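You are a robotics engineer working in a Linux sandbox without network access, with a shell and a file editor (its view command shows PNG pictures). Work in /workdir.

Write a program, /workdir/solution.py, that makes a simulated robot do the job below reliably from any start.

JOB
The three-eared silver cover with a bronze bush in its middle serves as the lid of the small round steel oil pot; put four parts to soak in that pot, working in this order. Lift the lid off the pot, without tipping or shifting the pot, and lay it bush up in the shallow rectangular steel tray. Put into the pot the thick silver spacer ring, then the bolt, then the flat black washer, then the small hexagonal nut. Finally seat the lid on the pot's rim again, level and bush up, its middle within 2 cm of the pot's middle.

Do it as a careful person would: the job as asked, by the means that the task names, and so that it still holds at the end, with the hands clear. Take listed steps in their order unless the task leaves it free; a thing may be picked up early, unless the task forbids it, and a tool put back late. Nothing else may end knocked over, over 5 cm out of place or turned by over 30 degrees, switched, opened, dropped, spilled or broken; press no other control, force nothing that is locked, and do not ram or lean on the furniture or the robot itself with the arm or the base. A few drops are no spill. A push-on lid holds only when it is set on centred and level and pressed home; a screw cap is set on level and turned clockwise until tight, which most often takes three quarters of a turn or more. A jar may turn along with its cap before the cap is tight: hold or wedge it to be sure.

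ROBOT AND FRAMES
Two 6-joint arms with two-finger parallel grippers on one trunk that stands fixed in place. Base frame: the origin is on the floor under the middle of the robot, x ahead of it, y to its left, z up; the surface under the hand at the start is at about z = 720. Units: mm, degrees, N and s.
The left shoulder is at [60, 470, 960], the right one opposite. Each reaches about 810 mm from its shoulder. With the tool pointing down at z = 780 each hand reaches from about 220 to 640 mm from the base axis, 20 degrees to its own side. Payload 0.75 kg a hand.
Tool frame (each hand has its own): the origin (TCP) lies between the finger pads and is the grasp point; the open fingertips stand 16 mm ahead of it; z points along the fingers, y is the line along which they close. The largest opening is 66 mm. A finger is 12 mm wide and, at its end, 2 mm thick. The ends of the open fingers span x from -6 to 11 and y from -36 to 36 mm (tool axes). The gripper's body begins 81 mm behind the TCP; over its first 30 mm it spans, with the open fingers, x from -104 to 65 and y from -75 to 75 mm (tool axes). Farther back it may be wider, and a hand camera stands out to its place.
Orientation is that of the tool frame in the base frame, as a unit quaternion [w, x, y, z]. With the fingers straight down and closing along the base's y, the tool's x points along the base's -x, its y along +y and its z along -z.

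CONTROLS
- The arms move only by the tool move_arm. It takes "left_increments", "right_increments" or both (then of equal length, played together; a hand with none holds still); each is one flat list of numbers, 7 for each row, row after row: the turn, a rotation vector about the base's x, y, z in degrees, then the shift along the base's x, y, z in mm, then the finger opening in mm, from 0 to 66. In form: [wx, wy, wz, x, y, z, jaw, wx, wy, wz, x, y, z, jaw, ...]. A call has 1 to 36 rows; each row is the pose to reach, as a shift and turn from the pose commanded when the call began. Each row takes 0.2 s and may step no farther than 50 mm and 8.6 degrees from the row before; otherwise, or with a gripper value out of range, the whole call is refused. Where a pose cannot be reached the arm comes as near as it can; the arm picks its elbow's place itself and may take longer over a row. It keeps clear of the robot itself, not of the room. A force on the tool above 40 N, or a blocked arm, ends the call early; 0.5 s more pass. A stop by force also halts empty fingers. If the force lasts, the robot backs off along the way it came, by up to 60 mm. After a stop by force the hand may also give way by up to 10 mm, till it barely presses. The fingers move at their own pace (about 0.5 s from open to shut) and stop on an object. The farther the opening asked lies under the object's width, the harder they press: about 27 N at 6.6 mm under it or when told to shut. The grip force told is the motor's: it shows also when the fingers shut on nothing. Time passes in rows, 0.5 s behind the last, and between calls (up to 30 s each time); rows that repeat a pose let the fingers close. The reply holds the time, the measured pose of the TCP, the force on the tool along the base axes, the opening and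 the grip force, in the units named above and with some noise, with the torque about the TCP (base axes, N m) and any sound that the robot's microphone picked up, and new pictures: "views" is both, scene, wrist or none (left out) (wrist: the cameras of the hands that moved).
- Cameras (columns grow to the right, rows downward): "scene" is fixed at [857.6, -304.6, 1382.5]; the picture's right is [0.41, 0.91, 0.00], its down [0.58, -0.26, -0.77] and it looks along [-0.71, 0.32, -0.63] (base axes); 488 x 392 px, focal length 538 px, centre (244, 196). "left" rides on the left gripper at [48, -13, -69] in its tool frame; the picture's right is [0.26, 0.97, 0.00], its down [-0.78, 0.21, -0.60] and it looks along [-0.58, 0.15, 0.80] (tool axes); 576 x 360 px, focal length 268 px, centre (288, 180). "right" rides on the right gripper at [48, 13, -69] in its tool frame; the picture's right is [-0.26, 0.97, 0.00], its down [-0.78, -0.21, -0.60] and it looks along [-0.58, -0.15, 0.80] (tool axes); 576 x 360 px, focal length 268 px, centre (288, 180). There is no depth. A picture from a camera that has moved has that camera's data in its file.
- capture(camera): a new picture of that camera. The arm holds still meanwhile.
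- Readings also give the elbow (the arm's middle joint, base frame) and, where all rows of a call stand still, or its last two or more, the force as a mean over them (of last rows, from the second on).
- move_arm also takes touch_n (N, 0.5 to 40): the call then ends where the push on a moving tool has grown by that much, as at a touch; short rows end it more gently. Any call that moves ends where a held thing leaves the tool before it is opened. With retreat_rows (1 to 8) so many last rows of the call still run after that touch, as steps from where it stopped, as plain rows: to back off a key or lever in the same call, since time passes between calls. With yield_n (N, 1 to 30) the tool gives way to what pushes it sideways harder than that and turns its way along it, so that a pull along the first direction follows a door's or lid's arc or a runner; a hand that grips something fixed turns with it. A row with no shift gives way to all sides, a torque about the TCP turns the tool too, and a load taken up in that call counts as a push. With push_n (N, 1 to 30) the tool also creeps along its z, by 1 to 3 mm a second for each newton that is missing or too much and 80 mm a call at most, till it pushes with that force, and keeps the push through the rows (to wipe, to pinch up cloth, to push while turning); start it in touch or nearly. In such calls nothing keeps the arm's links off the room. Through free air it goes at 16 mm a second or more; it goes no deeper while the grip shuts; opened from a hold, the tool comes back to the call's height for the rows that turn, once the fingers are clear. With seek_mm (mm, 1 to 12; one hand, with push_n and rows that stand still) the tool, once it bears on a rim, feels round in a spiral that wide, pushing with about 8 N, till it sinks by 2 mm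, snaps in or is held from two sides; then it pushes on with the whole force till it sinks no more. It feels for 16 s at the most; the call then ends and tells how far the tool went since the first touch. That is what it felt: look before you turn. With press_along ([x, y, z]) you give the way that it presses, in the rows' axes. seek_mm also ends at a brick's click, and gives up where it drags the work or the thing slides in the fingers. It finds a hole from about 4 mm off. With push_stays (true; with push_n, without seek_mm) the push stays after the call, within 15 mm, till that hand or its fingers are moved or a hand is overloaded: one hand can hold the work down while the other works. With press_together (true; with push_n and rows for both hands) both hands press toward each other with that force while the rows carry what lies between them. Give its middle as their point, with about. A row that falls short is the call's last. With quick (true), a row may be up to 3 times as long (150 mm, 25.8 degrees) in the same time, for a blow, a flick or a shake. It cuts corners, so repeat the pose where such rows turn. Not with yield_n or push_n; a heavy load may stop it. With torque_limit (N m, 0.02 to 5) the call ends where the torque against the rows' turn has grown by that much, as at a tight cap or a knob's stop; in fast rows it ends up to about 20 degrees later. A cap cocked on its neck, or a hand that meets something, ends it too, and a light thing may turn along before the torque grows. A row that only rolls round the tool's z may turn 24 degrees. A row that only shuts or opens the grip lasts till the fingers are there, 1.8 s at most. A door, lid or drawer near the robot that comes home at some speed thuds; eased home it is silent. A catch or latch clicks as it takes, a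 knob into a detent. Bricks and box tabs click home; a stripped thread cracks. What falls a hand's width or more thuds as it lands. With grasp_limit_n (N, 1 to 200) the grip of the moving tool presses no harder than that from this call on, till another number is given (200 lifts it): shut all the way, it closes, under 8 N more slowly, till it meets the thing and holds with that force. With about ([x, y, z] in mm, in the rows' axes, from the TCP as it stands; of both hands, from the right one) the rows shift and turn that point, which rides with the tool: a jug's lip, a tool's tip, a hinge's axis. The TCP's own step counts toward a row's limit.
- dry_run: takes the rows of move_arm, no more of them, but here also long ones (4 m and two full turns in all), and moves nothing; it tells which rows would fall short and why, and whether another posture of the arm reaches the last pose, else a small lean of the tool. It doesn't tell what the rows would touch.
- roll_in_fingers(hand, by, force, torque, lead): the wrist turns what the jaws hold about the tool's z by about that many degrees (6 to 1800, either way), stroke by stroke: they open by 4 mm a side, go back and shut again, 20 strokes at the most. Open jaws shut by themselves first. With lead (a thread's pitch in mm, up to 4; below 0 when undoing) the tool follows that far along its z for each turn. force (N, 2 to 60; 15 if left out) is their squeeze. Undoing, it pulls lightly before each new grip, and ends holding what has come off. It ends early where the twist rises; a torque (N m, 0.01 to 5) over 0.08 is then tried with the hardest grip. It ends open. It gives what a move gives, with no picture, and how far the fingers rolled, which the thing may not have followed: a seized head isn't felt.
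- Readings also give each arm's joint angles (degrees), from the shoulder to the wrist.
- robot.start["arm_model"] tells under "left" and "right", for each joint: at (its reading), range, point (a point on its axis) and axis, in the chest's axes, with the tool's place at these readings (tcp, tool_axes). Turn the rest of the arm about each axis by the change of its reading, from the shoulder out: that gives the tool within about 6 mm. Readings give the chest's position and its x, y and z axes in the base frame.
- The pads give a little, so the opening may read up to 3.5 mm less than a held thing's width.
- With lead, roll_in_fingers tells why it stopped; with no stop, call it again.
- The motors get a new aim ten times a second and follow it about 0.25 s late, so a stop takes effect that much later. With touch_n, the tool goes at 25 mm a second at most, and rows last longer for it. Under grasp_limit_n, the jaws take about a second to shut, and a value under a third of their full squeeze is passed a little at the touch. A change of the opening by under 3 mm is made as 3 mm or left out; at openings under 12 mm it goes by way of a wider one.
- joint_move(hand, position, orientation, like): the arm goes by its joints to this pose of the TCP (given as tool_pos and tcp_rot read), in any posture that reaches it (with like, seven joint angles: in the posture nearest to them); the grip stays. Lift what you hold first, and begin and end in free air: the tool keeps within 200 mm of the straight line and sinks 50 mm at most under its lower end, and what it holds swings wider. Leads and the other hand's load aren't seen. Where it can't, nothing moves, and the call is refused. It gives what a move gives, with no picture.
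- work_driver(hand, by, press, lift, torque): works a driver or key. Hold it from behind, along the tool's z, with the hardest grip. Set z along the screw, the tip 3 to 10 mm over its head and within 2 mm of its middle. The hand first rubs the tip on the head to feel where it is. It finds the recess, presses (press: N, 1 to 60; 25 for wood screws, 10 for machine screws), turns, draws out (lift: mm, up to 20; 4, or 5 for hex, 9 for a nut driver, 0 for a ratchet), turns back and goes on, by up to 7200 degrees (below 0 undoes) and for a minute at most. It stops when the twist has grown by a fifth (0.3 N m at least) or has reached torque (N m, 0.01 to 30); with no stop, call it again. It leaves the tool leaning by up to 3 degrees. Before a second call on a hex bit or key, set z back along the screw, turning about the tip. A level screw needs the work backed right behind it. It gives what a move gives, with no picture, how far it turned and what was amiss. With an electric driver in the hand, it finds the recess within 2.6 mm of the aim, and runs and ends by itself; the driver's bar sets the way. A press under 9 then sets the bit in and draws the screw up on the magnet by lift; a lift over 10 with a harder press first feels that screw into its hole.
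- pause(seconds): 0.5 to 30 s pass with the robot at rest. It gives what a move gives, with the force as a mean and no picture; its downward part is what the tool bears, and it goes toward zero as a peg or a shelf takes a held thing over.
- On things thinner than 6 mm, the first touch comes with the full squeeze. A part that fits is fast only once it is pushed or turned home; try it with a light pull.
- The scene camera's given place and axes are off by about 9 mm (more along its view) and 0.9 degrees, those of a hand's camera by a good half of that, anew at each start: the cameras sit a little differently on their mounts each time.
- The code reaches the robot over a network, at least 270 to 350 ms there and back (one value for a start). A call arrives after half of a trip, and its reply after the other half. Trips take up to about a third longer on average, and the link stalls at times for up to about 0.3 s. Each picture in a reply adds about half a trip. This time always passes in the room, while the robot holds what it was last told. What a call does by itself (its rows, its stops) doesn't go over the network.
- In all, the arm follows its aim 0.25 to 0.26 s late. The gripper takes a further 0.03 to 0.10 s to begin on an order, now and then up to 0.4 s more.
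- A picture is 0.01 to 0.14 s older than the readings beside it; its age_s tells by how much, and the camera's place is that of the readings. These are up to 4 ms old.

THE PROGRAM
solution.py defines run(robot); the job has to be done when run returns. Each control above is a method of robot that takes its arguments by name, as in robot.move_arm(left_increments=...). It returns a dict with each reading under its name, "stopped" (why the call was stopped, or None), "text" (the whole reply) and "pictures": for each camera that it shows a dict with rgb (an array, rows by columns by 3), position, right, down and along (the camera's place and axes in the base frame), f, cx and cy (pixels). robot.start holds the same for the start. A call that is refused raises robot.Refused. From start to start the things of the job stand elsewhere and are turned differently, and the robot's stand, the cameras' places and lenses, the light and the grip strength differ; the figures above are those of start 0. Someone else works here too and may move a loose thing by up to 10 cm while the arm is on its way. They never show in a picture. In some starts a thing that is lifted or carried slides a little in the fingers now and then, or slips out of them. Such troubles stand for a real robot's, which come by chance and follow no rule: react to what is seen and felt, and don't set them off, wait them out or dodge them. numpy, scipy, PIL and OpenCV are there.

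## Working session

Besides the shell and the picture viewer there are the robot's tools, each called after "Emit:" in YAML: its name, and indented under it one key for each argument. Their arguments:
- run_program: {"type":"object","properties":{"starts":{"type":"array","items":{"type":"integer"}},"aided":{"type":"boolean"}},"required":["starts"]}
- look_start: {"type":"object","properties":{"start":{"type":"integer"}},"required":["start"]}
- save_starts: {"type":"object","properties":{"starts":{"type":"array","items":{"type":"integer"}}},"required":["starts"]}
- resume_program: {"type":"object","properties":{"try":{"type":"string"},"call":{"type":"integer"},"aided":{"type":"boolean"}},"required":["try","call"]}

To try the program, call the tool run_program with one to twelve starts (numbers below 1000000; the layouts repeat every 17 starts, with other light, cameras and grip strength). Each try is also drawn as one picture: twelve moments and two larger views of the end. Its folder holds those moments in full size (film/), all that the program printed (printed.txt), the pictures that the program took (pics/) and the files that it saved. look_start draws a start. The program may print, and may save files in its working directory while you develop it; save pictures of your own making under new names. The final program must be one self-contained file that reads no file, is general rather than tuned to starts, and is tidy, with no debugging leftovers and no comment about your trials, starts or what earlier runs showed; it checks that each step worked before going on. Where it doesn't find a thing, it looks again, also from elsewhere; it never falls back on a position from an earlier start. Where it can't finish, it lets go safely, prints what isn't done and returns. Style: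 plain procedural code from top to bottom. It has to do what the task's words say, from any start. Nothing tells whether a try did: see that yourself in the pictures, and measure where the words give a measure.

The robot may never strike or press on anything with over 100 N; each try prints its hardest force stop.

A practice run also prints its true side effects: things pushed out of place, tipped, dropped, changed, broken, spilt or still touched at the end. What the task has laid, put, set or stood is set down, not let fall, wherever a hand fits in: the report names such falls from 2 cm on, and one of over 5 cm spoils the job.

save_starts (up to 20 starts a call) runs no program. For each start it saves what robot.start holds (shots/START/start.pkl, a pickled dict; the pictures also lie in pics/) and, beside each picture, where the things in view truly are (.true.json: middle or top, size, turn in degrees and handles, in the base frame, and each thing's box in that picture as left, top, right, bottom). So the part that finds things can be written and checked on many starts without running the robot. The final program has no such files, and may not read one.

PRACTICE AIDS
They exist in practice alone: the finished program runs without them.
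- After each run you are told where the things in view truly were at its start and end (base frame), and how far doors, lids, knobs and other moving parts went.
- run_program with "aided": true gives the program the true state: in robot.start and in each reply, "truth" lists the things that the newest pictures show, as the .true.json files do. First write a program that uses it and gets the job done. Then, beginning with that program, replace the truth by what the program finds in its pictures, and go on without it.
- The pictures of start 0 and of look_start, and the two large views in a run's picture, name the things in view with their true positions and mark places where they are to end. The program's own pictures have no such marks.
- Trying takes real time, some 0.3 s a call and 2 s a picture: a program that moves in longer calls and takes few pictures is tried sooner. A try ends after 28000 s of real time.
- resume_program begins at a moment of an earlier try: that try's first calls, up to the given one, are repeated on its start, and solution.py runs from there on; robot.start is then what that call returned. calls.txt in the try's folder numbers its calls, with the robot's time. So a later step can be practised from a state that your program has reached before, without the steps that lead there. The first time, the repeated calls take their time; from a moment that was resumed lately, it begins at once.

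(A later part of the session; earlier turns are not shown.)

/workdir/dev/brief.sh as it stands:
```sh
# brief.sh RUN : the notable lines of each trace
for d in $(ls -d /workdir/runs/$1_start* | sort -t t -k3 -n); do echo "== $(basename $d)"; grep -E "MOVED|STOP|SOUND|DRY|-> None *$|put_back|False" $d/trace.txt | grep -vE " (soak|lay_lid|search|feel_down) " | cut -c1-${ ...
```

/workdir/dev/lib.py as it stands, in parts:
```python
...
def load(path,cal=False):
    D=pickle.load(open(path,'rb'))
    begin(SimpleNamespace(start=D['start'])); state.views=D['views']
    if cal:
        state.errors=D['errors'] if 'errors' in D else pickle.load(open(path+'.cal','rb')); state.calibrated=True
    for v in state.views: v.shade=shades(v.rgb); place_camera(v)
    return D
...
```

```bash
cd /workdir && bash dev/brief.sh 012
```

```text
== 012_start0
 44  98.3 find lid [20] [440.   0.] 450 724.0 -> None 
 58 158.1 find tray [1] [314.7 224.1 722. ] 30 718.0 -> None 
 67 179.2 put_back left lid [400.  -42.9 783.1 -69.7  12.2   0.1] -> [402.2 -44.5 718. ] 
 74 201.5 find lid [3] [402.2 -44.5 718. ] 130 722.0 -> None 
 96 256.9 find tray [1] [314.9 224.4 722. ] 30 718.0 -> None 
105 278.0 put_back left lid [404.5 -46.6 784.3 -70.1  12.1   0. ] -> [405.5 -48.2 718. ] 
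112 300.5 find lid [3] [405.5 -48.2 718. ] 130 722.0 -> None 
134 356.5 find tray [1] [315.3 224.3 722. ] 30 718.0 -> None 
143 377.4 put_back left lid [405.4 -47.6 779.3 -69.9  15.2   0.2] -> [406.7 -49.7 718. ] 
150 399.9 find lid [3] [406.7 -49.7 718. ] 130 722.0 -> None 
172 455.8 find tray [1] [314.9 224.3 722. ] 30 718.0 -> None 
181 476.9 put_back left lid [408.1 -50.3 779.9 -69.7  15.4   0.4] -> [409.8 -51.3 718. ] 
188 499.3 find lid [3] [409.8 -51.3 718. ] 130 722.0 -> None 
210 555.3 find tray [1] [315.  224.2 722. ] 30 718.0 -> None 
219 576.4 put_back left lid [408.9 -49.8 779.  -69.9  15.3   0.2] -> [409.7 -51.5 718. ] 
226 598.9 find lid [3] [409.7 -51.5 718. ] 130 722.0 -> None 
RuntimeError: the lid doesn't come to rest on the tray

== 012_start1
 44  95.8 find lid [20] [440.   0.] 450 724.0 -> None 
 74 187.1 find lid [3] [321.7 231.  723.4] 130 769.4 -> None 
111 259.1 take right bolt [ 467.8 -224.4  720.9   67.5    9.   -24. ] -> None 
127 293.8 take right bolt [ 467.3 -223.1  720.9   66.     9.   -24. ] -> None 
151 343.7 find bolt [1] [399.9  -0.  800.4] 14 791.0 -> None 
228 481.1 DRY left hand would fall short: row 2, 3 (row 2: the arm would meet the other arm; short by 3.0 mm and 0.0 degrees; no clear posture reaches the last pose from here; it does with t
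228 481.1 allowed left [396.1   0.7 779.9 -50.    3.    0. ] -> False 
230 481.1 DRY left hand would fall short: row 3 (row 3: the arm would meet the other arm; short by 41.0 mm and 0.0 degrees; no clear posture reaches the last pose from here; it does with the
230 481.1 allowed left [396.1   0.7 779.9 -60.    3.    0. ] -> False 
232 481.1 DRY left hand would fall short: row 2, 3 (row 2: the arm would meet the other arm; short by 3.0 mm and 0.0 degrees; no clear posture reaches the last pose from here; it does with t
232 481.1 allowed left [396.1   0.7 779.9 -40.    3.    0. ] -> False 
234 481.1 DRY left hand would fall short: row 3 (row 3: the arm would meet the other arm; short by 41.0 mm and 0.0 degrees; no clear posture reaches the last pose from here; it does with the
234 481.1 allowed left [396.1   0.7 779.9 -70.    3.    0. ] -> False 
236 481.1 DRY left hand would fall short: row 2, 3 (row 2: the arm would meet the other arm; short by 3.0 mm and 0.0 degrees; no clear posture reaches the last pose from here; it does with t
236 481.1 allowed left [396.1   0.7 779.9 -30.    3.    0. ] -> False 
238 481.1 DRY left hand would fall short: row 2, 3 (row 2: the arm would meet the other arm; short by 3.0 mm and 0.0 degrees; no clear posture reaches the last pose from here; it does with t
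238 481.1 allowed left [396.1   0.7 779.9 -50.    6.    0. ] -> False 
240 481.1 DRY left hand would fall short: row 3 (row 3: the arm would meet the other arm; short by 41.0 mm and 0.0 degrees; no clear posture reaches the last pose from here; it does with the
240 481.1 allowed left [396.1   0.7 779.9 -60.    6.    0. ] -> False 
242 481.1 DRY left hand would fall short: row 2, 3 (row 2: the arm would meet the other arm; short by 3.0 mm and 0.0 degrees; no clear posture reaches the last pose from here; it does with t
242 481.1 allowed left [396.1   0.7 779.9 -40.    6.    0. ] -> False 
244 481.1 DRY left hand would fall short: row 3 (row 3: the arm would meet the other arm; short by 38.0 mm and 0.0 degrees; no clear posture reaches the last pose from here; it does with the
244 481.1 allowed left [396.1   0.7 779.9 -70.    6.    0. ] -> False 
246 481.1 DRY left hand would fall short: row 2, 3 (row 2: the arm would meet the other arm; short by 5.0 mm and 0.0 degrees; no clear posture reaches the last pose from here; it does with t
246 481.1 allowed left [396.1   0.7 779.9 -30.    6.    0. ] -> False 
248 481.1 DRY left hand would fall short: row 3 (row 3: the arm would meet the other arm; short by 39.0 mm and 0.0 degrees; no clear posture reaches the last pose from here; it does with the
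248 481.1 allowed left [396.1   0.7 779.9 -80.    3.    0. ] -> False 
250 481.1 DRY left hand would fall short: row 3 (row 3: the arm would meet the other arm; short by 37.0 mm and 0.0 degrees; no clear posture reaches the last pose from here; it does with the
250 481.1 allowed left [396.1   0.7 779.9 -80.    6.    0. ] -> False 
252 481.1 DRY left hand would fall short: row 2, 3 (row 2: the arm would meet the other arm; short by 3.0 mm and 0.0 degrees; no clear posture reaches the last pose from here; it does with t
252 481.1 allowed left [396.1   0.7 779.9 -30.    3.    0. ] -> False 
254 481.1 DRY left hand would fall short: row 2, 3 (row 2: the arm would meet the other arm; short by 5.0 mm and 0.0 degrees; no clear posture reaches the last pose from here; it does with t
254 481.1 allowed left [396.1   0.7 779.9 -20.    6.    0. ] -> False 
256 481.1 DRY left hand would fall short: row 3 (row 3: the arm would meet the other arm; short by 35.0 mm and 0.0 degrees; no clear posture reaches the last pose from here; it does with the
256 481.1 allowed left [396.1   0.7 779.9 -90.    6.    0. ] -> False 
258 481.1 DRY left hand would fall short: row 3 (row 3: the arm would meet the other arm; short by 39.0 mm and 0.0 degrees; no clear posture reaches the last pose from here; it does with the
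258 481.1 allowed left [396.1   0.7 779.9 -80.    3.    0. ] -> False 
260 481.1 DRY left hand would fall short: row 2, 3 (row 2: the arm would meet the other arm; short by 5.0 mm and 0.0 degrees; no clear posture reaches the last pose from here; it does with t
260 481.1 allowed left [396.1   0.7 779.9 -20.    3.    0. ] -> False 
262 481.1 DRY left hand would fall short: row 2, 3 (row 2: the arm would meet the other arm; short by 5.0 mm and 0.0 degrees; no clear posture reaches the last pose from here; it does with t
262 481.1 allowed left [396.1   0.7 779.9 -20.    6.    0. ] -> False 
264 481.1 DRY left hand would fall short: row 3 (row 3: the arm would meet the other arm; short by 35.0 mm and 0.0 degrees; no clear posture reaches the last pose from here; it does with the
264 481.1 allowed left [396.1   0.7 779.9 -90.    6.    0. ] -> False 
266 481.1 DRY left hand would fall short: row 2, 3 (row 2: the arm would meet the other arm; short by 6.0 mm and 0.0 degrees; no clear posture reaches the last pose from here; it does with t
266 481.1 allowed left [396.1   0.7 779.9 -10.    6.    0. ] -> False 
268 481.1 DRY left hand would fall short: row 3 (row 3: the arm would meet the other arm; short by 39.0 mm and 0.0 degrees; no clear posture reaches the last pose from here; it does with the
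268 481.1 allowed left [396.1   0.7 779.9 -90.    3.    0. ] -> False 
270 481.1 DRY left hand would fall short: row 2, 3 (row 2: the arm would meet the other arm; short by 5.0 mm and 0.0 degrees; no clear posture reaches the last pose from here; it does with t
270 481.1 allowed left [396.1   0.7 779.9 -10.    3.    0. ] -> False 
272 481.1 DRY left hand would fall short: row 3 (row 3: the arm would meet the other arm; short by 33.0 mm and 0.0 degrees; no clear posture reaches the last pose from here; it does with the
272 481.1 allowed left [ 396.1    0.7  779.9 -100.     6.     0. ] -> False 
274 481.1 DRY left hand would fall short: row 2, 3 (row 2: the arm would meet the other arm; short by 6.0 mm and 0.0 degrees; no clear posture reaches the last pose from here; it does with t
274 481.1 allowed left [396.1   0.7 779.9   0.    6.    0. ] -> False 
276 481.1 DRY left hand would fall short: row 3 (row 3: the arm would meet the other arm; short by 38.0 mm and 0.0 degrees; no clear posture reaches the last pose from here; it does with the
276 481.1 allowed left [ 396.1    0.7  779.9 -100.     3.     0. ] -> False 
278 481.1 DRY left hand would fall short: row 2, 3 (row 2: the arm would meet the other arm; short by 6.0 mm and 0.0 degrees; no clear posture reaches the last pose from here; it does with t
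278 481.1 allowed left [396.1   0.7 779.9   0.    3.    0. ] -> False 
280 481.1 DRY left hand would fall short: row 3 (row 3: the arm would meet the other arm; short by 35.0 mm and 0.0 degrees; no clear posture reaches the last pose from here; it does with the
280 481.1 allowed left [396.1   0.7 779.9 -80.    9.    0. ] -> False 
282 481.1 DRY left hand would fall short: row 3 (row 3: the arm would meet the other arm; short by 39.0 mm and 0.0 degrees; no clear posture reaches the last pose from here; it does with the
282 481.1 allowed left [396.1   0.7 779.9 -70.    9.    0. ] -> False 
284 481.1 DRY left hand would fall short: row 3 (row 3: the arm would meet the other arm; short by 33.0 mm and 0.0 degrees; no clear posture reaches the last pose from here; it does with the
284 481.1 allowed left [396.1   0.7 779.9 -90.    9.    0. ] -> False 
286 481.1 DRY left hand would fall short: row 3 (row 3: the arm would meet the other arm; short by 33.0 mm and 0.0 degrees; no clear posture reaches the last pose from here; it does with the
286 481.1 allowed left [ 396.1    0.7  779.9 -110.     6.     0. ] -> False 
RuntimeError: the lid is out of reach

== 012_start2
 44  96.2 find lid [20] [440.   0.] 450 724.0 -> None 
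 73 186.3 find lid [3] [290.  183.1 721.2] 130 767.2 -> None 
 86 213.7    MOVED steel spacer [350.0, 20.0, 732.0] yaw 36.0 tilt 180 from [463.0, -61.0, 739.0], hand 154 away
 86 213.7    MOVED assembly oil pot [350.0, 6.0, 745.0] yaw -88.0 tilt 0 from [347.0, 0.0, 745.0], hand 86 away
 86 213.7 STOP stopped in row 20 (right hand): the held thing left the tool; the commanded pose is now the measured one ints allow a turn about the tool's z of: [240.0, -100.0] | chest posit
 90 226.4 put_back right spacer [466.4 -59.2 729.5 189.9  -6.    0.1] -> [358.1  -4.  717.2] 
105 276.1 find spacer [3] [358.1  -4.  717.2] 130 717.2  -> None 
105 276.1 find spacer [3] [358.1  -4.  717.2] 130 721.2  -> None 
149 374.2 find spacer [20] [440.   0.] 450 717.2  -> None 
149 374.2 find spacer [20] [440.   0.] 450 721.2  -> None 
RuntimeError: the spacer is nowhere to be seen

== 012_start3
 44  98.9 find lid [20] [440.   0.] 450 724.0 -> None 
 73 192.8 find lid [3] [324.6 212.7 722.1] 130 768.1 -> None 
117 285.4 find bolt [1] [404.3 -37.7 793. ] 14 789.7 -> None 
147 342.6 find washer [1] [403.8 -37.3 792.6] 14 789.8 -> None 
191 427.4 DRY left hand would fall short: row 2, 3 (row 2: the arm would meet the other arm; short by 12.0 mm and 0.0 degrees; no clear posture reaches the last pose from here; it does with 
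191 427.4 allowed left [403.8 -36.7 778.6 -70.   12.    0. ] -> False 
193 427.4 DRY left hand would fall short: row 2, 3 (row 2: the arm would meet the other arm; short by 17.0 mm and 0.0 degrees; no clear posture reaches the last pose from here; it does with 
193 427.4 allowed left [403.8 -36.7 778.6 -60.   12.    0. ] -> False 
195 427.4 DRY left hand would fall short: row 2, 3 (row 2: the arm would meet the other arm; short by 17.0 mm and 0.0 degrees; no clear posture reaches the last pose from here; it does with 
195 427.4 allowed left [403.8 -36.7 778.6 -60.   12.    0. ] -> False 
197 427.4 DRY left hand would fall short: row 2, 3 (row 2: the arm would meet the other arm; short by 32.0 mm and 0.0 degrees; no clear posture reaches the last pose from here; it does with 
197 427.4 allowed left [403.8 -36.7 778.6 -50.   12.    0. ] -> False 
199 427.4 DRY left hand would fall short: row 2, 3 (row 2: the arm would meet the other arm; short by 7.0 mm and 0.0 degrees; no clear posture reaches the last pose from here; it does with t
199 427.4 allowed left [403.8 -36.7 778.6 -80.   12.    0. ] -> False 
201 427.4 DRY left hand would fall short: row 2, 3 (row 2: the arm would meet the other arm; short by 32.0 mm and 0.0 degrees; no clear posture reaches the last pose from here; it does with 
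201 427.4 allowed left [403.8 -36.7 778.6 -50.   12.    0. ] -> False 
203 427.4 DRY left hand would fall short: row 2, 3 (row 2: the arm would meet the other arm; short by 76.0 mm and 0.0 degrees; no clear posture reaches the last pose from here; it does with 
203 427.4 allowed left [403.8 -36.7 778.6 -40.   12.    0. ] -> False 
205 427.4 DRY left hand would fall short: row 2, 3 (row 2: the arm would meet the other arm; short by 7.0 mm and 0.0 degrees; no clear posture reaches the last pose from here; it does with t
205 427.4 allowed left [403.8 -36.7 778.6 -80.   12.    0. ] -> False 
207 427.4 DRY left hand would fall short: row 2, 3 (row 2: the arm would meet the other arm; short by 14.0 mm and 0.0 degrees; no clear posture reaches the last pose from here; it does with 
207 427.4 allowed left [403.8 -36.7 778.6 -60.    9.    0. ] -> False 
209 427.4 DRY left hand would fall short: row 3 (row 3: the arm would meet the other arm; short by 42.0 mm and 0.0 degrees; no clear posture reaches the last pose from here; it does with the
209 427.4 allowed left [403.8 -36.7 778.6 -80.   15.    0. ] -> False 
211 427.4 DRY left hand would fall short: row 2, 3 (row 2: the arm would meet the other arm; short by 76.0 mm and 0.0 degrees; no clear posture reaches the last pose from here; it does with 
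211 427.4 allowed left [403.8 -36.7 778.6 -40.   12.    0. ] -> False 
213 427.4 DRY left hand would fall short: row 2, 3 (row 2: the arm would meet the other arm; short by 17.0 mm and 0.0 degrees; no clear posture reaches the last pose from here; it does with 
213 427.4 allowed left [403.8 -36.7 778.6 -50.    9.    0. ] -> False 
215 427.4 DRY left hand would fall short: row 2, 3 (row 2: the arm would meet the other arm; short by 14.0 mm and 0.0 degrees; no clear posture reaches the last pose from here; it does with 
215 427.4 allowed left [403.8 -36.7 778.6 -60.    9.    0. ] -> False 
217 427.4 DRY left hand would fall short: row 3 (row 3: the arm would meet the other arm; short by 42.0 mm and 0.0 degrees; no clear posture reaches the last pose from here; it does with the
217 427.4 allowed left [403.8 -36.7 778.6 -80.   15.    0. ] -> False 
219 427.4 DRY left hand would fall short: row 2, 3 (row 2: the arm would meet the other arm; short by 17.0 mm and 0.0 degrees; no clear posture reaches the last pose from here; it does with 
219 427.4 allowed left [403.8 -36.7 778.6 -50.    9.    0. ] -> False 
221 427.4 DRY left hand would fall short: row 2, 3 (row 2: the arm would meet the other arm; short by 15.0 mm and 0.0 degrees; no clear posture reaches the last pose from here; it does with 
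221 427.4 allowed left [403.8 -36.7 778.6 -70.   15.    0. ] -> False 
223 427.4 DRY left hand would fall short: row 2, 3 (row 2: the arm would meet the other arm; short by 80.0 mm and 0.0 degrees; no clear posture reaches the last pose from here; it does with 
223 427.4 allowed left [403.8 -36.7 778.6 -30.   12.    0. ] -> False 
225 427.4 DRY left hand would fall short: row 2, 3 (row 2: the arm would meet the other arm; short by 15.0 mm and 0.0 degrees; no clear posture reaches the last pose from here; it does with 
225 427.4 allowed left [403.8 -36.7 778.6 -70.   15.    0. ] -> False 
227 427.4 DRY left hand would fall short: row 2, 3 (row 2: the arm would meet the other arm; short by 14.0 mm and 0.0 degrees; no clear posture reaches the last pose from here; it does with 
227 427.4 allowed left [403.8 -36.7 778.6 -60.    9.    0. ] -> False 
229 427.4 DRY left hand would fall short: row 3 (row 3: the arm would meet the other arm; short by 40.0 mm and 0.0 degrees; no clear posture reaches the last pose from here; it does with the
229 427.4 allowed left [403.8 -36.7 778.6 -90.   15.    0. ] -> False 
231 427.4 DRY left hand would fall short: row 2, 3 (row 2: the arm would meet the other arm; short by 7.0 mm and 0.0 degrees; no clear posture reaches the last pose from here; it does with t
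231 427.4 allowed left [403.8 -36.7 778.6 -80.   12.    0. ] -> False 
233 427.4 DRY left hand would fall short: row 2, 3 (row 2: the arm would meet the other arm; short by 17.0 mm and 0.0 degrees; no clear posture reaches the last pose from here; it does with 
233 427.4 allowed left [403.8 -36.7 778.6 -50.    9.    0. ] -> False 
235 427.4 DRY left hand would fall short: row 2, 3 (row 2: the arm would meet the other arm; short by 76.0 mm and 0.0 degrees; no clear posture reaches the last pose from here; it does with 
235 427.4 allowed left [403.8 -36.7 778.6 -60.   15.    0. ] -> False 
237 427.4 DRY left hand would fall short: row 2, 3 (row 2: the arm would meet the other arm; short by 80.0 mm and 0.0 degrees; no clear posture reaches the last pose from here; it does with 
237 427.4 allowed left [403.8 -36.7 778.6 -30.   12.    0. ] -> False 
239 427.4 DRY left hand would fall short: row 2, 3 (row 2: the arm would meet the other arm; short by 82.0 mm and 0.0 degrees; no clear posture reaches the last pose from here; it does with 
239 427.4 allowed left [403.8 -36.7 778.6 -30.   15.    0. ] -> False 
241 427.4 DRY left hand would fall short: row 2, 3 (row 2: the arm would meet the other arm; short by 82.0 mm and 0.0 degrees; no clear posture reaches the last pose from here; it does with 
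241 427.4 allowed left [403.8 -36.7 778.6 -30.   15.    0. ] -> False 
243 427.4 DRY left hand would fall short: row 2, 3 (row 2: the arm would meet the other arm; short by 84.0 mm and 0.0 degrees; no clear posture reaches the last pose from here; it does with 
243 427.4 allowed left [403.8 -36.7 778.6 -20.   15.    0. ] -> False 
245 427.4 DRY left hand would fall short: row 2, 3 (row 2: the arm would meet the other arm; short by 14.0 mm and 0.0 degrees; no clear posture reaches the last pose from here; it does with 
245 427.4 allowed left [403.8 -36.7 778.6 -60.    9.    0. ] -> False 
247 427.4 DRY left hand would fall short: row 3 (row 3: the arm would meet the other arm; short by 40.0 mm and 0.0 degrees; no clear posture reaches the last pose from here; it does with the
247 427.4 allowed left [403.8 -36.7 778.6 -90.   15.    0. ] -> False 
249 427.4 DRY left hand would fall short: row 2, 3 (row 2: the arm would meet the other arm; short by 17.0 mm and 0.0 degrees; no clear posture reaches the last pose from here; it does with 
249 427.4 allowed left [403.8 -36.7 778.6 -50.    9.    0. ] -> False 
RuntimeError: the lid is out of reach
```

```bash
cd /workdir && cat > dev/brief.sh <<'EOF'
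# brief.sh RUN : the notable lines of each trace
for d in $(ls -d /workdir/runs/$1_start* | sort -t t -k3 -n); do echo "== $(basename $d)"; grep -E "MOVED|STOP|SOUND|DRY|-> None *$|put_back|False" $d/trace.txt | grep -vE " (soak|lay_lid|search|feel_down|allowed) |find lid \[(3|20)\]" | cut -c1-${2:-170} | head -${3:-10}; tail -n 2 $d/printed.txt 2>/dev/null; done
EOF
sed -n '/^ 7[5-9]\|^ 8[0-9]/p' runs/012_start2/trace.txt | cut -c1-170; grep -h -E "watch|find tray \[1|find pot \[1|offset_in" runs/012_start[123]/trace.txt | cut -c1-150; grep watch runs/012_start0/trace.txt | head -1
```

```text
 75 186.3 allowed right [349.4   2.9 747.2 120.   -3.    0. ] -> True 
 79 203.6 look right take view 27
 79 203.6 find spacer [1] [465.7 -59.7 717.2] 30 717.2 -> spacer[466.3 -59.  717.2] y0 s0.55 
 81 206.6 look right take view 28
 81 206.6 find spacer [1] [466.3 -59.  717.2] 30 717.2 -> spacer[466.5 -59.2 717.2] y0 s0.49 
 84 211.8 set_jaw right 0 -> None miss [-0.1 -0.  -0.3] w 41.3 F [12. 11.  0.]
 85 211.8    truth steel spacer [463.0, -61.0, 739.0] yaw 50.0 tilt 0 
 85 213.7 rise right 15 -> None miss [-0.4 -0.1 -4.6] w 41.3 F [ 17.  17. -11.]
 85 213.7 take right spacer [465.7 -59.7 727.2 190.   -6.    0. ] -> [466.4 -59.2 729.5 189.9  -6.    0.1] 
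 86 213.7    MOVED steel spacer [350.0, 20.0, 732.0] yaw 36.0 tilt 180 from [463.0, -61.0, 739.0], hand 154 away
 86 213.7    MOVED assembly oil pot [350.0, 6.0, 745.0] yaw -88.0 tilt 0 from [347.0, 0.0, 745.0], hand 86 away
 86 213.7 STOP stopped in row 20 (right hand): the held thing left the tool; the commanded pose is now the measured one ints allow a turn about the tool's z of: [240.0, -
 87 220.7 carry right spacer [349.4   2.9 747.2 120.   -3.    0. ] 12.2 -> None miss [ 0.1 -2.5 -5.1] w 0.0 F [ -1.  -4. -10.]
 89 223.6 set_jaw right 60 -> None miss [ 0.8 -2.6 -3.5] w 59.7 F [ -8. -15.  -2.]
 58 153.1 look right watch view 22
 58 153.1 find tray [1] [321.7 231.  723.4] 30 719.4 -> tray[321.4 225.4 719.4] y102 s0.26 
 59 153.1 offset_in_hand namespace(hand='left', rgb=array([[[ 82,  86,  96],
 88 216.7 find pot [1] [396.    1.3 719.4] 25 719.4 -> pot[398.9   2.2 719.4] y0 s0.28 
 88 216.7 offset_in_hand namespace(hand='right', rgb=array([[[156, 144, 144],
151 343.7 find pot [1] [398.9   2.2 719.4] 25 719.4 -> pot[397.   -0.7 719.4] y0 s0.29 
151 343.7 offset_in_hand namespace(hand='right', rgb=array([[[146, 140, 138],
182 397.7 find pot [1] [397.   -0.7 719.4] 25 719.4 -> pot[397.9  -1.2 719.4] y0 s0.39 
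182 397.7 offset_in_hand namespace(hand='right', rgb=array([[[152, 142, 141],
211 454.6 find pot [1] [397.9  -1.2 719.4] 25 719.4 -> pot[396.1   0.7 719.4] y0 s0.35 
211 454.6 offset_in_hand namespace(hand='right', rgb=array([[[150, 143, 142],
 58 153.4 look right watch view 22
 58 153.4 find tray [1] [290.  183.1 721.2] 30 717.2 -> tray[288.5 172.4 717.2] y89 s0.29 
 59 153.4 offset_in_hand namespace(hand='left', rgb=array([[[ 81,  75,  73],
 58 157.6 look right watch view 22
 58 157.6 find tray [1] [324.6 212.7 722.1] 30 718.1 -> tray[325.8 216.6 718.1] y69 s0.26 
 59 157.6 offset_in_hand namespace(hand='left', rgb=array([[[ 18,  20,  18],
 87 224.4 find pot [1] [405.6 -38.7 718.1] 25 718.1 -> pot[403.8 -36.8 718.1] y0 s0.43 
 87 224.4 offset_in_hand namespace(hand='right', rgb=array([[[ 89,  88,  90],
117 285.4 find pot [1] [403.8 -36.8 718.1] 25 718.1 -> pot[404.  -37.  718.1] y0 s0.43 
117 285.4 offset_in_hand namespace(hand='right', rgb=array([[[141, 141, 145],
147 342.6 find pot [1] [404.  -37.  718.1] 25 718.1 -> pot[404.1 -37.1 718.1] y0 s0.49 
147 342.6 offset_in_hand namespace(hand='right', rgb=array([[[122, 122, 124],
176 401.6 find pot [1] [404.1 -37.1 718.1] 25 718.1 -> pot[403.8 -36.7 718.1] y0 s0.44 
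176 401.6 offset_in_hand namespace(hand='right', rgb=array([[[145, 147, 149],
 58 158.1 look right watch view 22
```

```bash
cd /workdir && cat > dev/pick.py <<'EOF'
import pickle,sys,cv2,numpy as np
ims=[]
for a in sys.argv[1:]:
    r,ids=a.split(':'); D=pickle.load(open('/workdir/runs/%s/log.pkl'%r.replace('_','_start'),'rb'))
    for i in map(int,ids.split(',')):
        im=D['views'][i].rgb.copy(); cv2.putText(im,'%s:%d'%(r,i),(4,16),0,.6,(255,255,0),1); ims.append(im)
k=min(3,len(ims)) if len(ims)!=4 else 2
ims+=[ims[0]*0]*(-len(ims)%k)
cv2.imwrite('/workdir/m.png',np.vstack([np.hstack(ims[i:i+k]) for i in range(0,len(ims),k)])[...,::-1])
EOF
python3 dev/pick.py 012_0:22 012_1:22 012_2:22,28,29,32; cat runs/012_start2/calls.txt | sed -n 84,90p
```

```text
84 211.8 s move_arm
85 213.7 s move_arm
86 218.6 s move_arm
87 220.7 s move_arm
88 221.8 s move_arm
89 223.6 s move_arm
90 226.4 s move_arm
```

View /workdir/m.png

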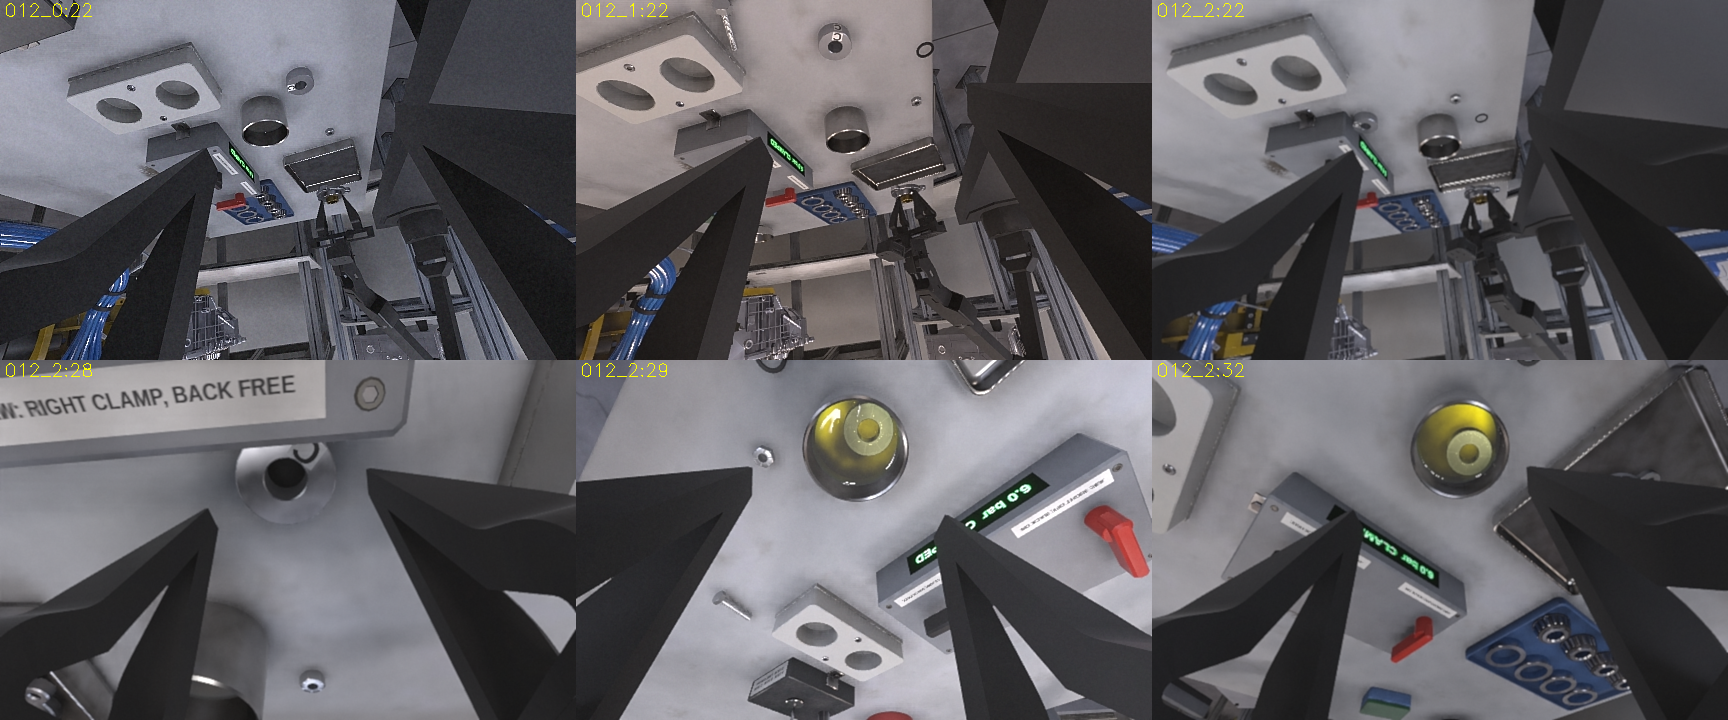

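```bash
cd /workdir && for s in 1 3; do grep -E "at_best_height lid" runs/012_start$s/trace.txt | head -1 | cut -c1-140; grep -E "feel_down|set_jaw|take right bolt" runs/012_start$s/trace.txt | cut -c1-135; done; grep -E "^ *(10[5-9]|11[01]) " runs/012_start1/trace.txt | cut -c1-150
```

```text
 44  95.8 at_best_height lid[395.8   0.7 770. ] y0 s0.74 [20] 12 -> lid[396.    0.8 769.4] y0 s0.75 
 54 141.4 set_jaw left 0 -> None miss [ 0.3 -1.   1.6] w 53.3 F [-3.  5.  0.]
 64 164.8 feel_down left [318.9 229.8 724.7 -50.    3.    0. ] -> True miss [ 2.2 -2.2  4.3] w 53.2 F [ 1. -2.  8.]
 66 167.3 set_jaw left 66.0 -> None miss [ 2.  -1.5  4.6] w 65.9 F [ 8. -7. -6.]
 85 210.0 set_jaw right 0 -> None miss [3.3 2.3 0.6] w 38.9 F [ 4.  4. -0.]
 97 231.8 feel_down right [400.3   3.9 752.2  50.    6.    0. ] -> False miss [0.6 0.3 0.3] w 38.9 F [-17. -25.   2.]
 99 234.4 set_jaw right 46 -> None miss [1.  0.7 1.1] w 45.9 F [-1. -1. -3.]
111 259.1 take right bolt [ 467.8 -224.4  720.9   67.5    9.   -24. ] -> None 
113 262.2 set_jaw right 26 -> None miss [ 0.3  0.8 -0.5] w 25.9 F [-0. -1. -3.]
127 293.8 take right bolt [ 467.3 -223.1  720.9   66.     9.   -24. ] -> None 
129 296.9 set_jaw right 26 -> None miss [1.3 1.4 2.2] w 25.9 F [ 5.  4. -3.]
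146 333.7 feel_down right [ 470.8 -218.7  723.6   66.    15.   -18. ] -> True miss [ 0.6 -0.4  4.8] w 26.3 F [-16. -11.  17.]
148 336.4 set_jaw right 0 -> None miss [1.  0.2 5.2] w 8.4 F [1. 2. 0.]
149 338.3 take right bolt [ 466.9 -224.4  720.9   64.5   15.   -18. ] -> [ 471.8 -218.5  728.9   66.9   15.2  -18.3] 
160 358.9 feel_down right [397.   -0.7 739.9  70.    6.   -6. ] -> True miss [0.8 2.1 4.6] w 8.4 F [3. 6. 6.]
162 361.5 set_jaw right 14 -> None miss [1.  2.4 4.7] w 14.4 F [10. 17. -2.]
177 388.3 feel_down right [ 245.5 -106.   711.6    0.    -3.     0. ] -> True miss [-0.4 -0.1  6.7] w 38.2 F [-5. -9. 24.]
179 391.0 set_jaw right 0 -> None miss [-0.4  1.   7. ] w 23.4 F [1. 3. 1.]
190 411.0 feel_down right [399.8  -0.2 740.2  40.    6.    0. ] -> True miss [2.5 2.9 7. ] w 23.2 F [ 5.  5. 11.]
192 413.9 set_jaw right 29 -> None miss [3.3 3.9 8.5] w 29.3 F [-2. -4. -1.]
206 445.9 feel_down right [265.2  -3.8 720.4  92.5   0.    0. ] -> False miss [-0.3  0.1  1.2] w 31.4 F [ 3.  7. 11.]
208 448.5 set_jaw right 0 -> None miss [0.1 0.6 1.2] w 15.3 F [ 5. 10. -1.]
219 467.7 feel_down right [393.3  -4.3 738.6  60.    6.    0. ] -> True miss [0.8 2.2 4.8] w 15.3 F [-15. -19.   9.]
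221 470.2 set_jaw right 20 -> None miss [1.4 2.8 5.4] w 20.3 F [-6. -6. -1.]
 44  98.9 at_best_height lid[404.1 -38.5 770. ] y0 s0.71 [20] 12 -> lid[404.8 -38.2 768.1] y0 s0.75 
 54 145.8 set_jaw left 0 -> None miss [-0.5  0.3 -0.2] w 50.1 F [  7. -10.   0.]
 63 167.6 feel_down left [324.2 211.1 722.3 -70.   12.    0. ] -> True miss [ 3.3 -1.8  4.3] w 49.8 F [ 2.  2. 15.]
 65 171.2 set_jaw left 66.0 -> None miss [ 3.  -1.   4.2] w 65.7 F [1. 1. 0.]
 84 218.0 set_jaw right 0 -> None miss [1.9 1.6 0.6] w 38.4 F [ 0.  2. -0.]
 96 239.8 feel_down right [402.2 -37.6 751.7  60.    0.    0. ] -> False miss [1.  1.3 0.7] w 38.4 F [2. 3. 3.]
 98 242.6 set_jaw right 46 -> None miss [1.2 1.3 1. ] w 46.2 F [-2. -3. -2.]
112 274.8 feel_down right [ 403.4 -274.5  719.6   85.5    0.     0. ] -> False miss [-0.  -0.3  1.4] w 25.5 F [-7. -5. 13.]
114 277.6 set_jaw right 0 -> None miss [-0.5  0.6  1.8] w 8.4 F [-1. -1.  0.]
115 279.5 take right bolt [ 403.5 -277.5  719.6   85.5    0.     0. ] -> [ 402.9 -273.9  721.5   85.5   -0.3   -0.1] 
126 301.2 feel_down right [404.  -37.  729.5  90.    0.    0. ] -> True miss [1.9 1.1 3.6] w 8.4 F [-17. -22.   8.]
128 304.0 set_jaw right 14 -> None miss [2.6 0.5 3.6] w 14.4 F [ 9. 12. -1.]
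142 333.5 feel_down right [ 326.7 -138.8  710.1   60.     0.     0. ] -> True miss [-0.5  0.2  3.5] w 39.6 F [-6. -7. 16.]
144 336.3 set_jaw right 0 -> None miss [0.2 0.7 3.6] w 23.7 F [-2. -3.  0.]
155 356.3 feel_down right [404.1 -39.1 739.   80.    0.    0. ] -> True miss [2.2 2.5 7.7] w 23.7 F [ 4.  4. 12.]
157 359.1 set_jaw right 29 -> None miss [1.9 3.4 7.7] w 28.8 F [12. 14. -2.]
171 392.4 feel_down right [288.    0.5 719.1  82.5   0.    0. ] -> False miss [0.6 2.2 1.8] w 31.8 F [3. 4. 6.]
173 395.4 set_jaw right 0 -> None miss [0.5 1.7 1.9] w 15.3 F [-0.  1.  0.]
182 412.1 feel_down right [403.7 -30.4 739.1  90.    0.    0. ] -> True miss [2.9 1.2 5.8] w 15.3 F [-11. -16.   8.]
184 414.8 set_jaw right 20 -> None miss [3.3 2.1 6.3] w 20.4 F [10. 13. -1.]
105 245.3 allowed right [ 467.8 -224.4  720.9   67.5    9.   -24. ] -> True 
106 245.3 allowed right [398.9   2.2 740.9  70.    6.   -6. ] -> True 
109 256.1 look right take view 32
109 256.1 find bolt [1] [ 467.8 -224.4  719.4] 30 719.4 -> bolt[ 468.9 -223.6  719.4] y68 s0.48 
111 259.1 look right take view 33
111 259.1 find bolt [1] [ 468.9 -223.6  719.4] 30 719.4 -> bolt[ 473.4 -213.1  719.4] y246 s0.39 
111 259.1 take right bolt [ 467.8 -224.4  720.9   67.5    9.   -24. ] -> None 
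```

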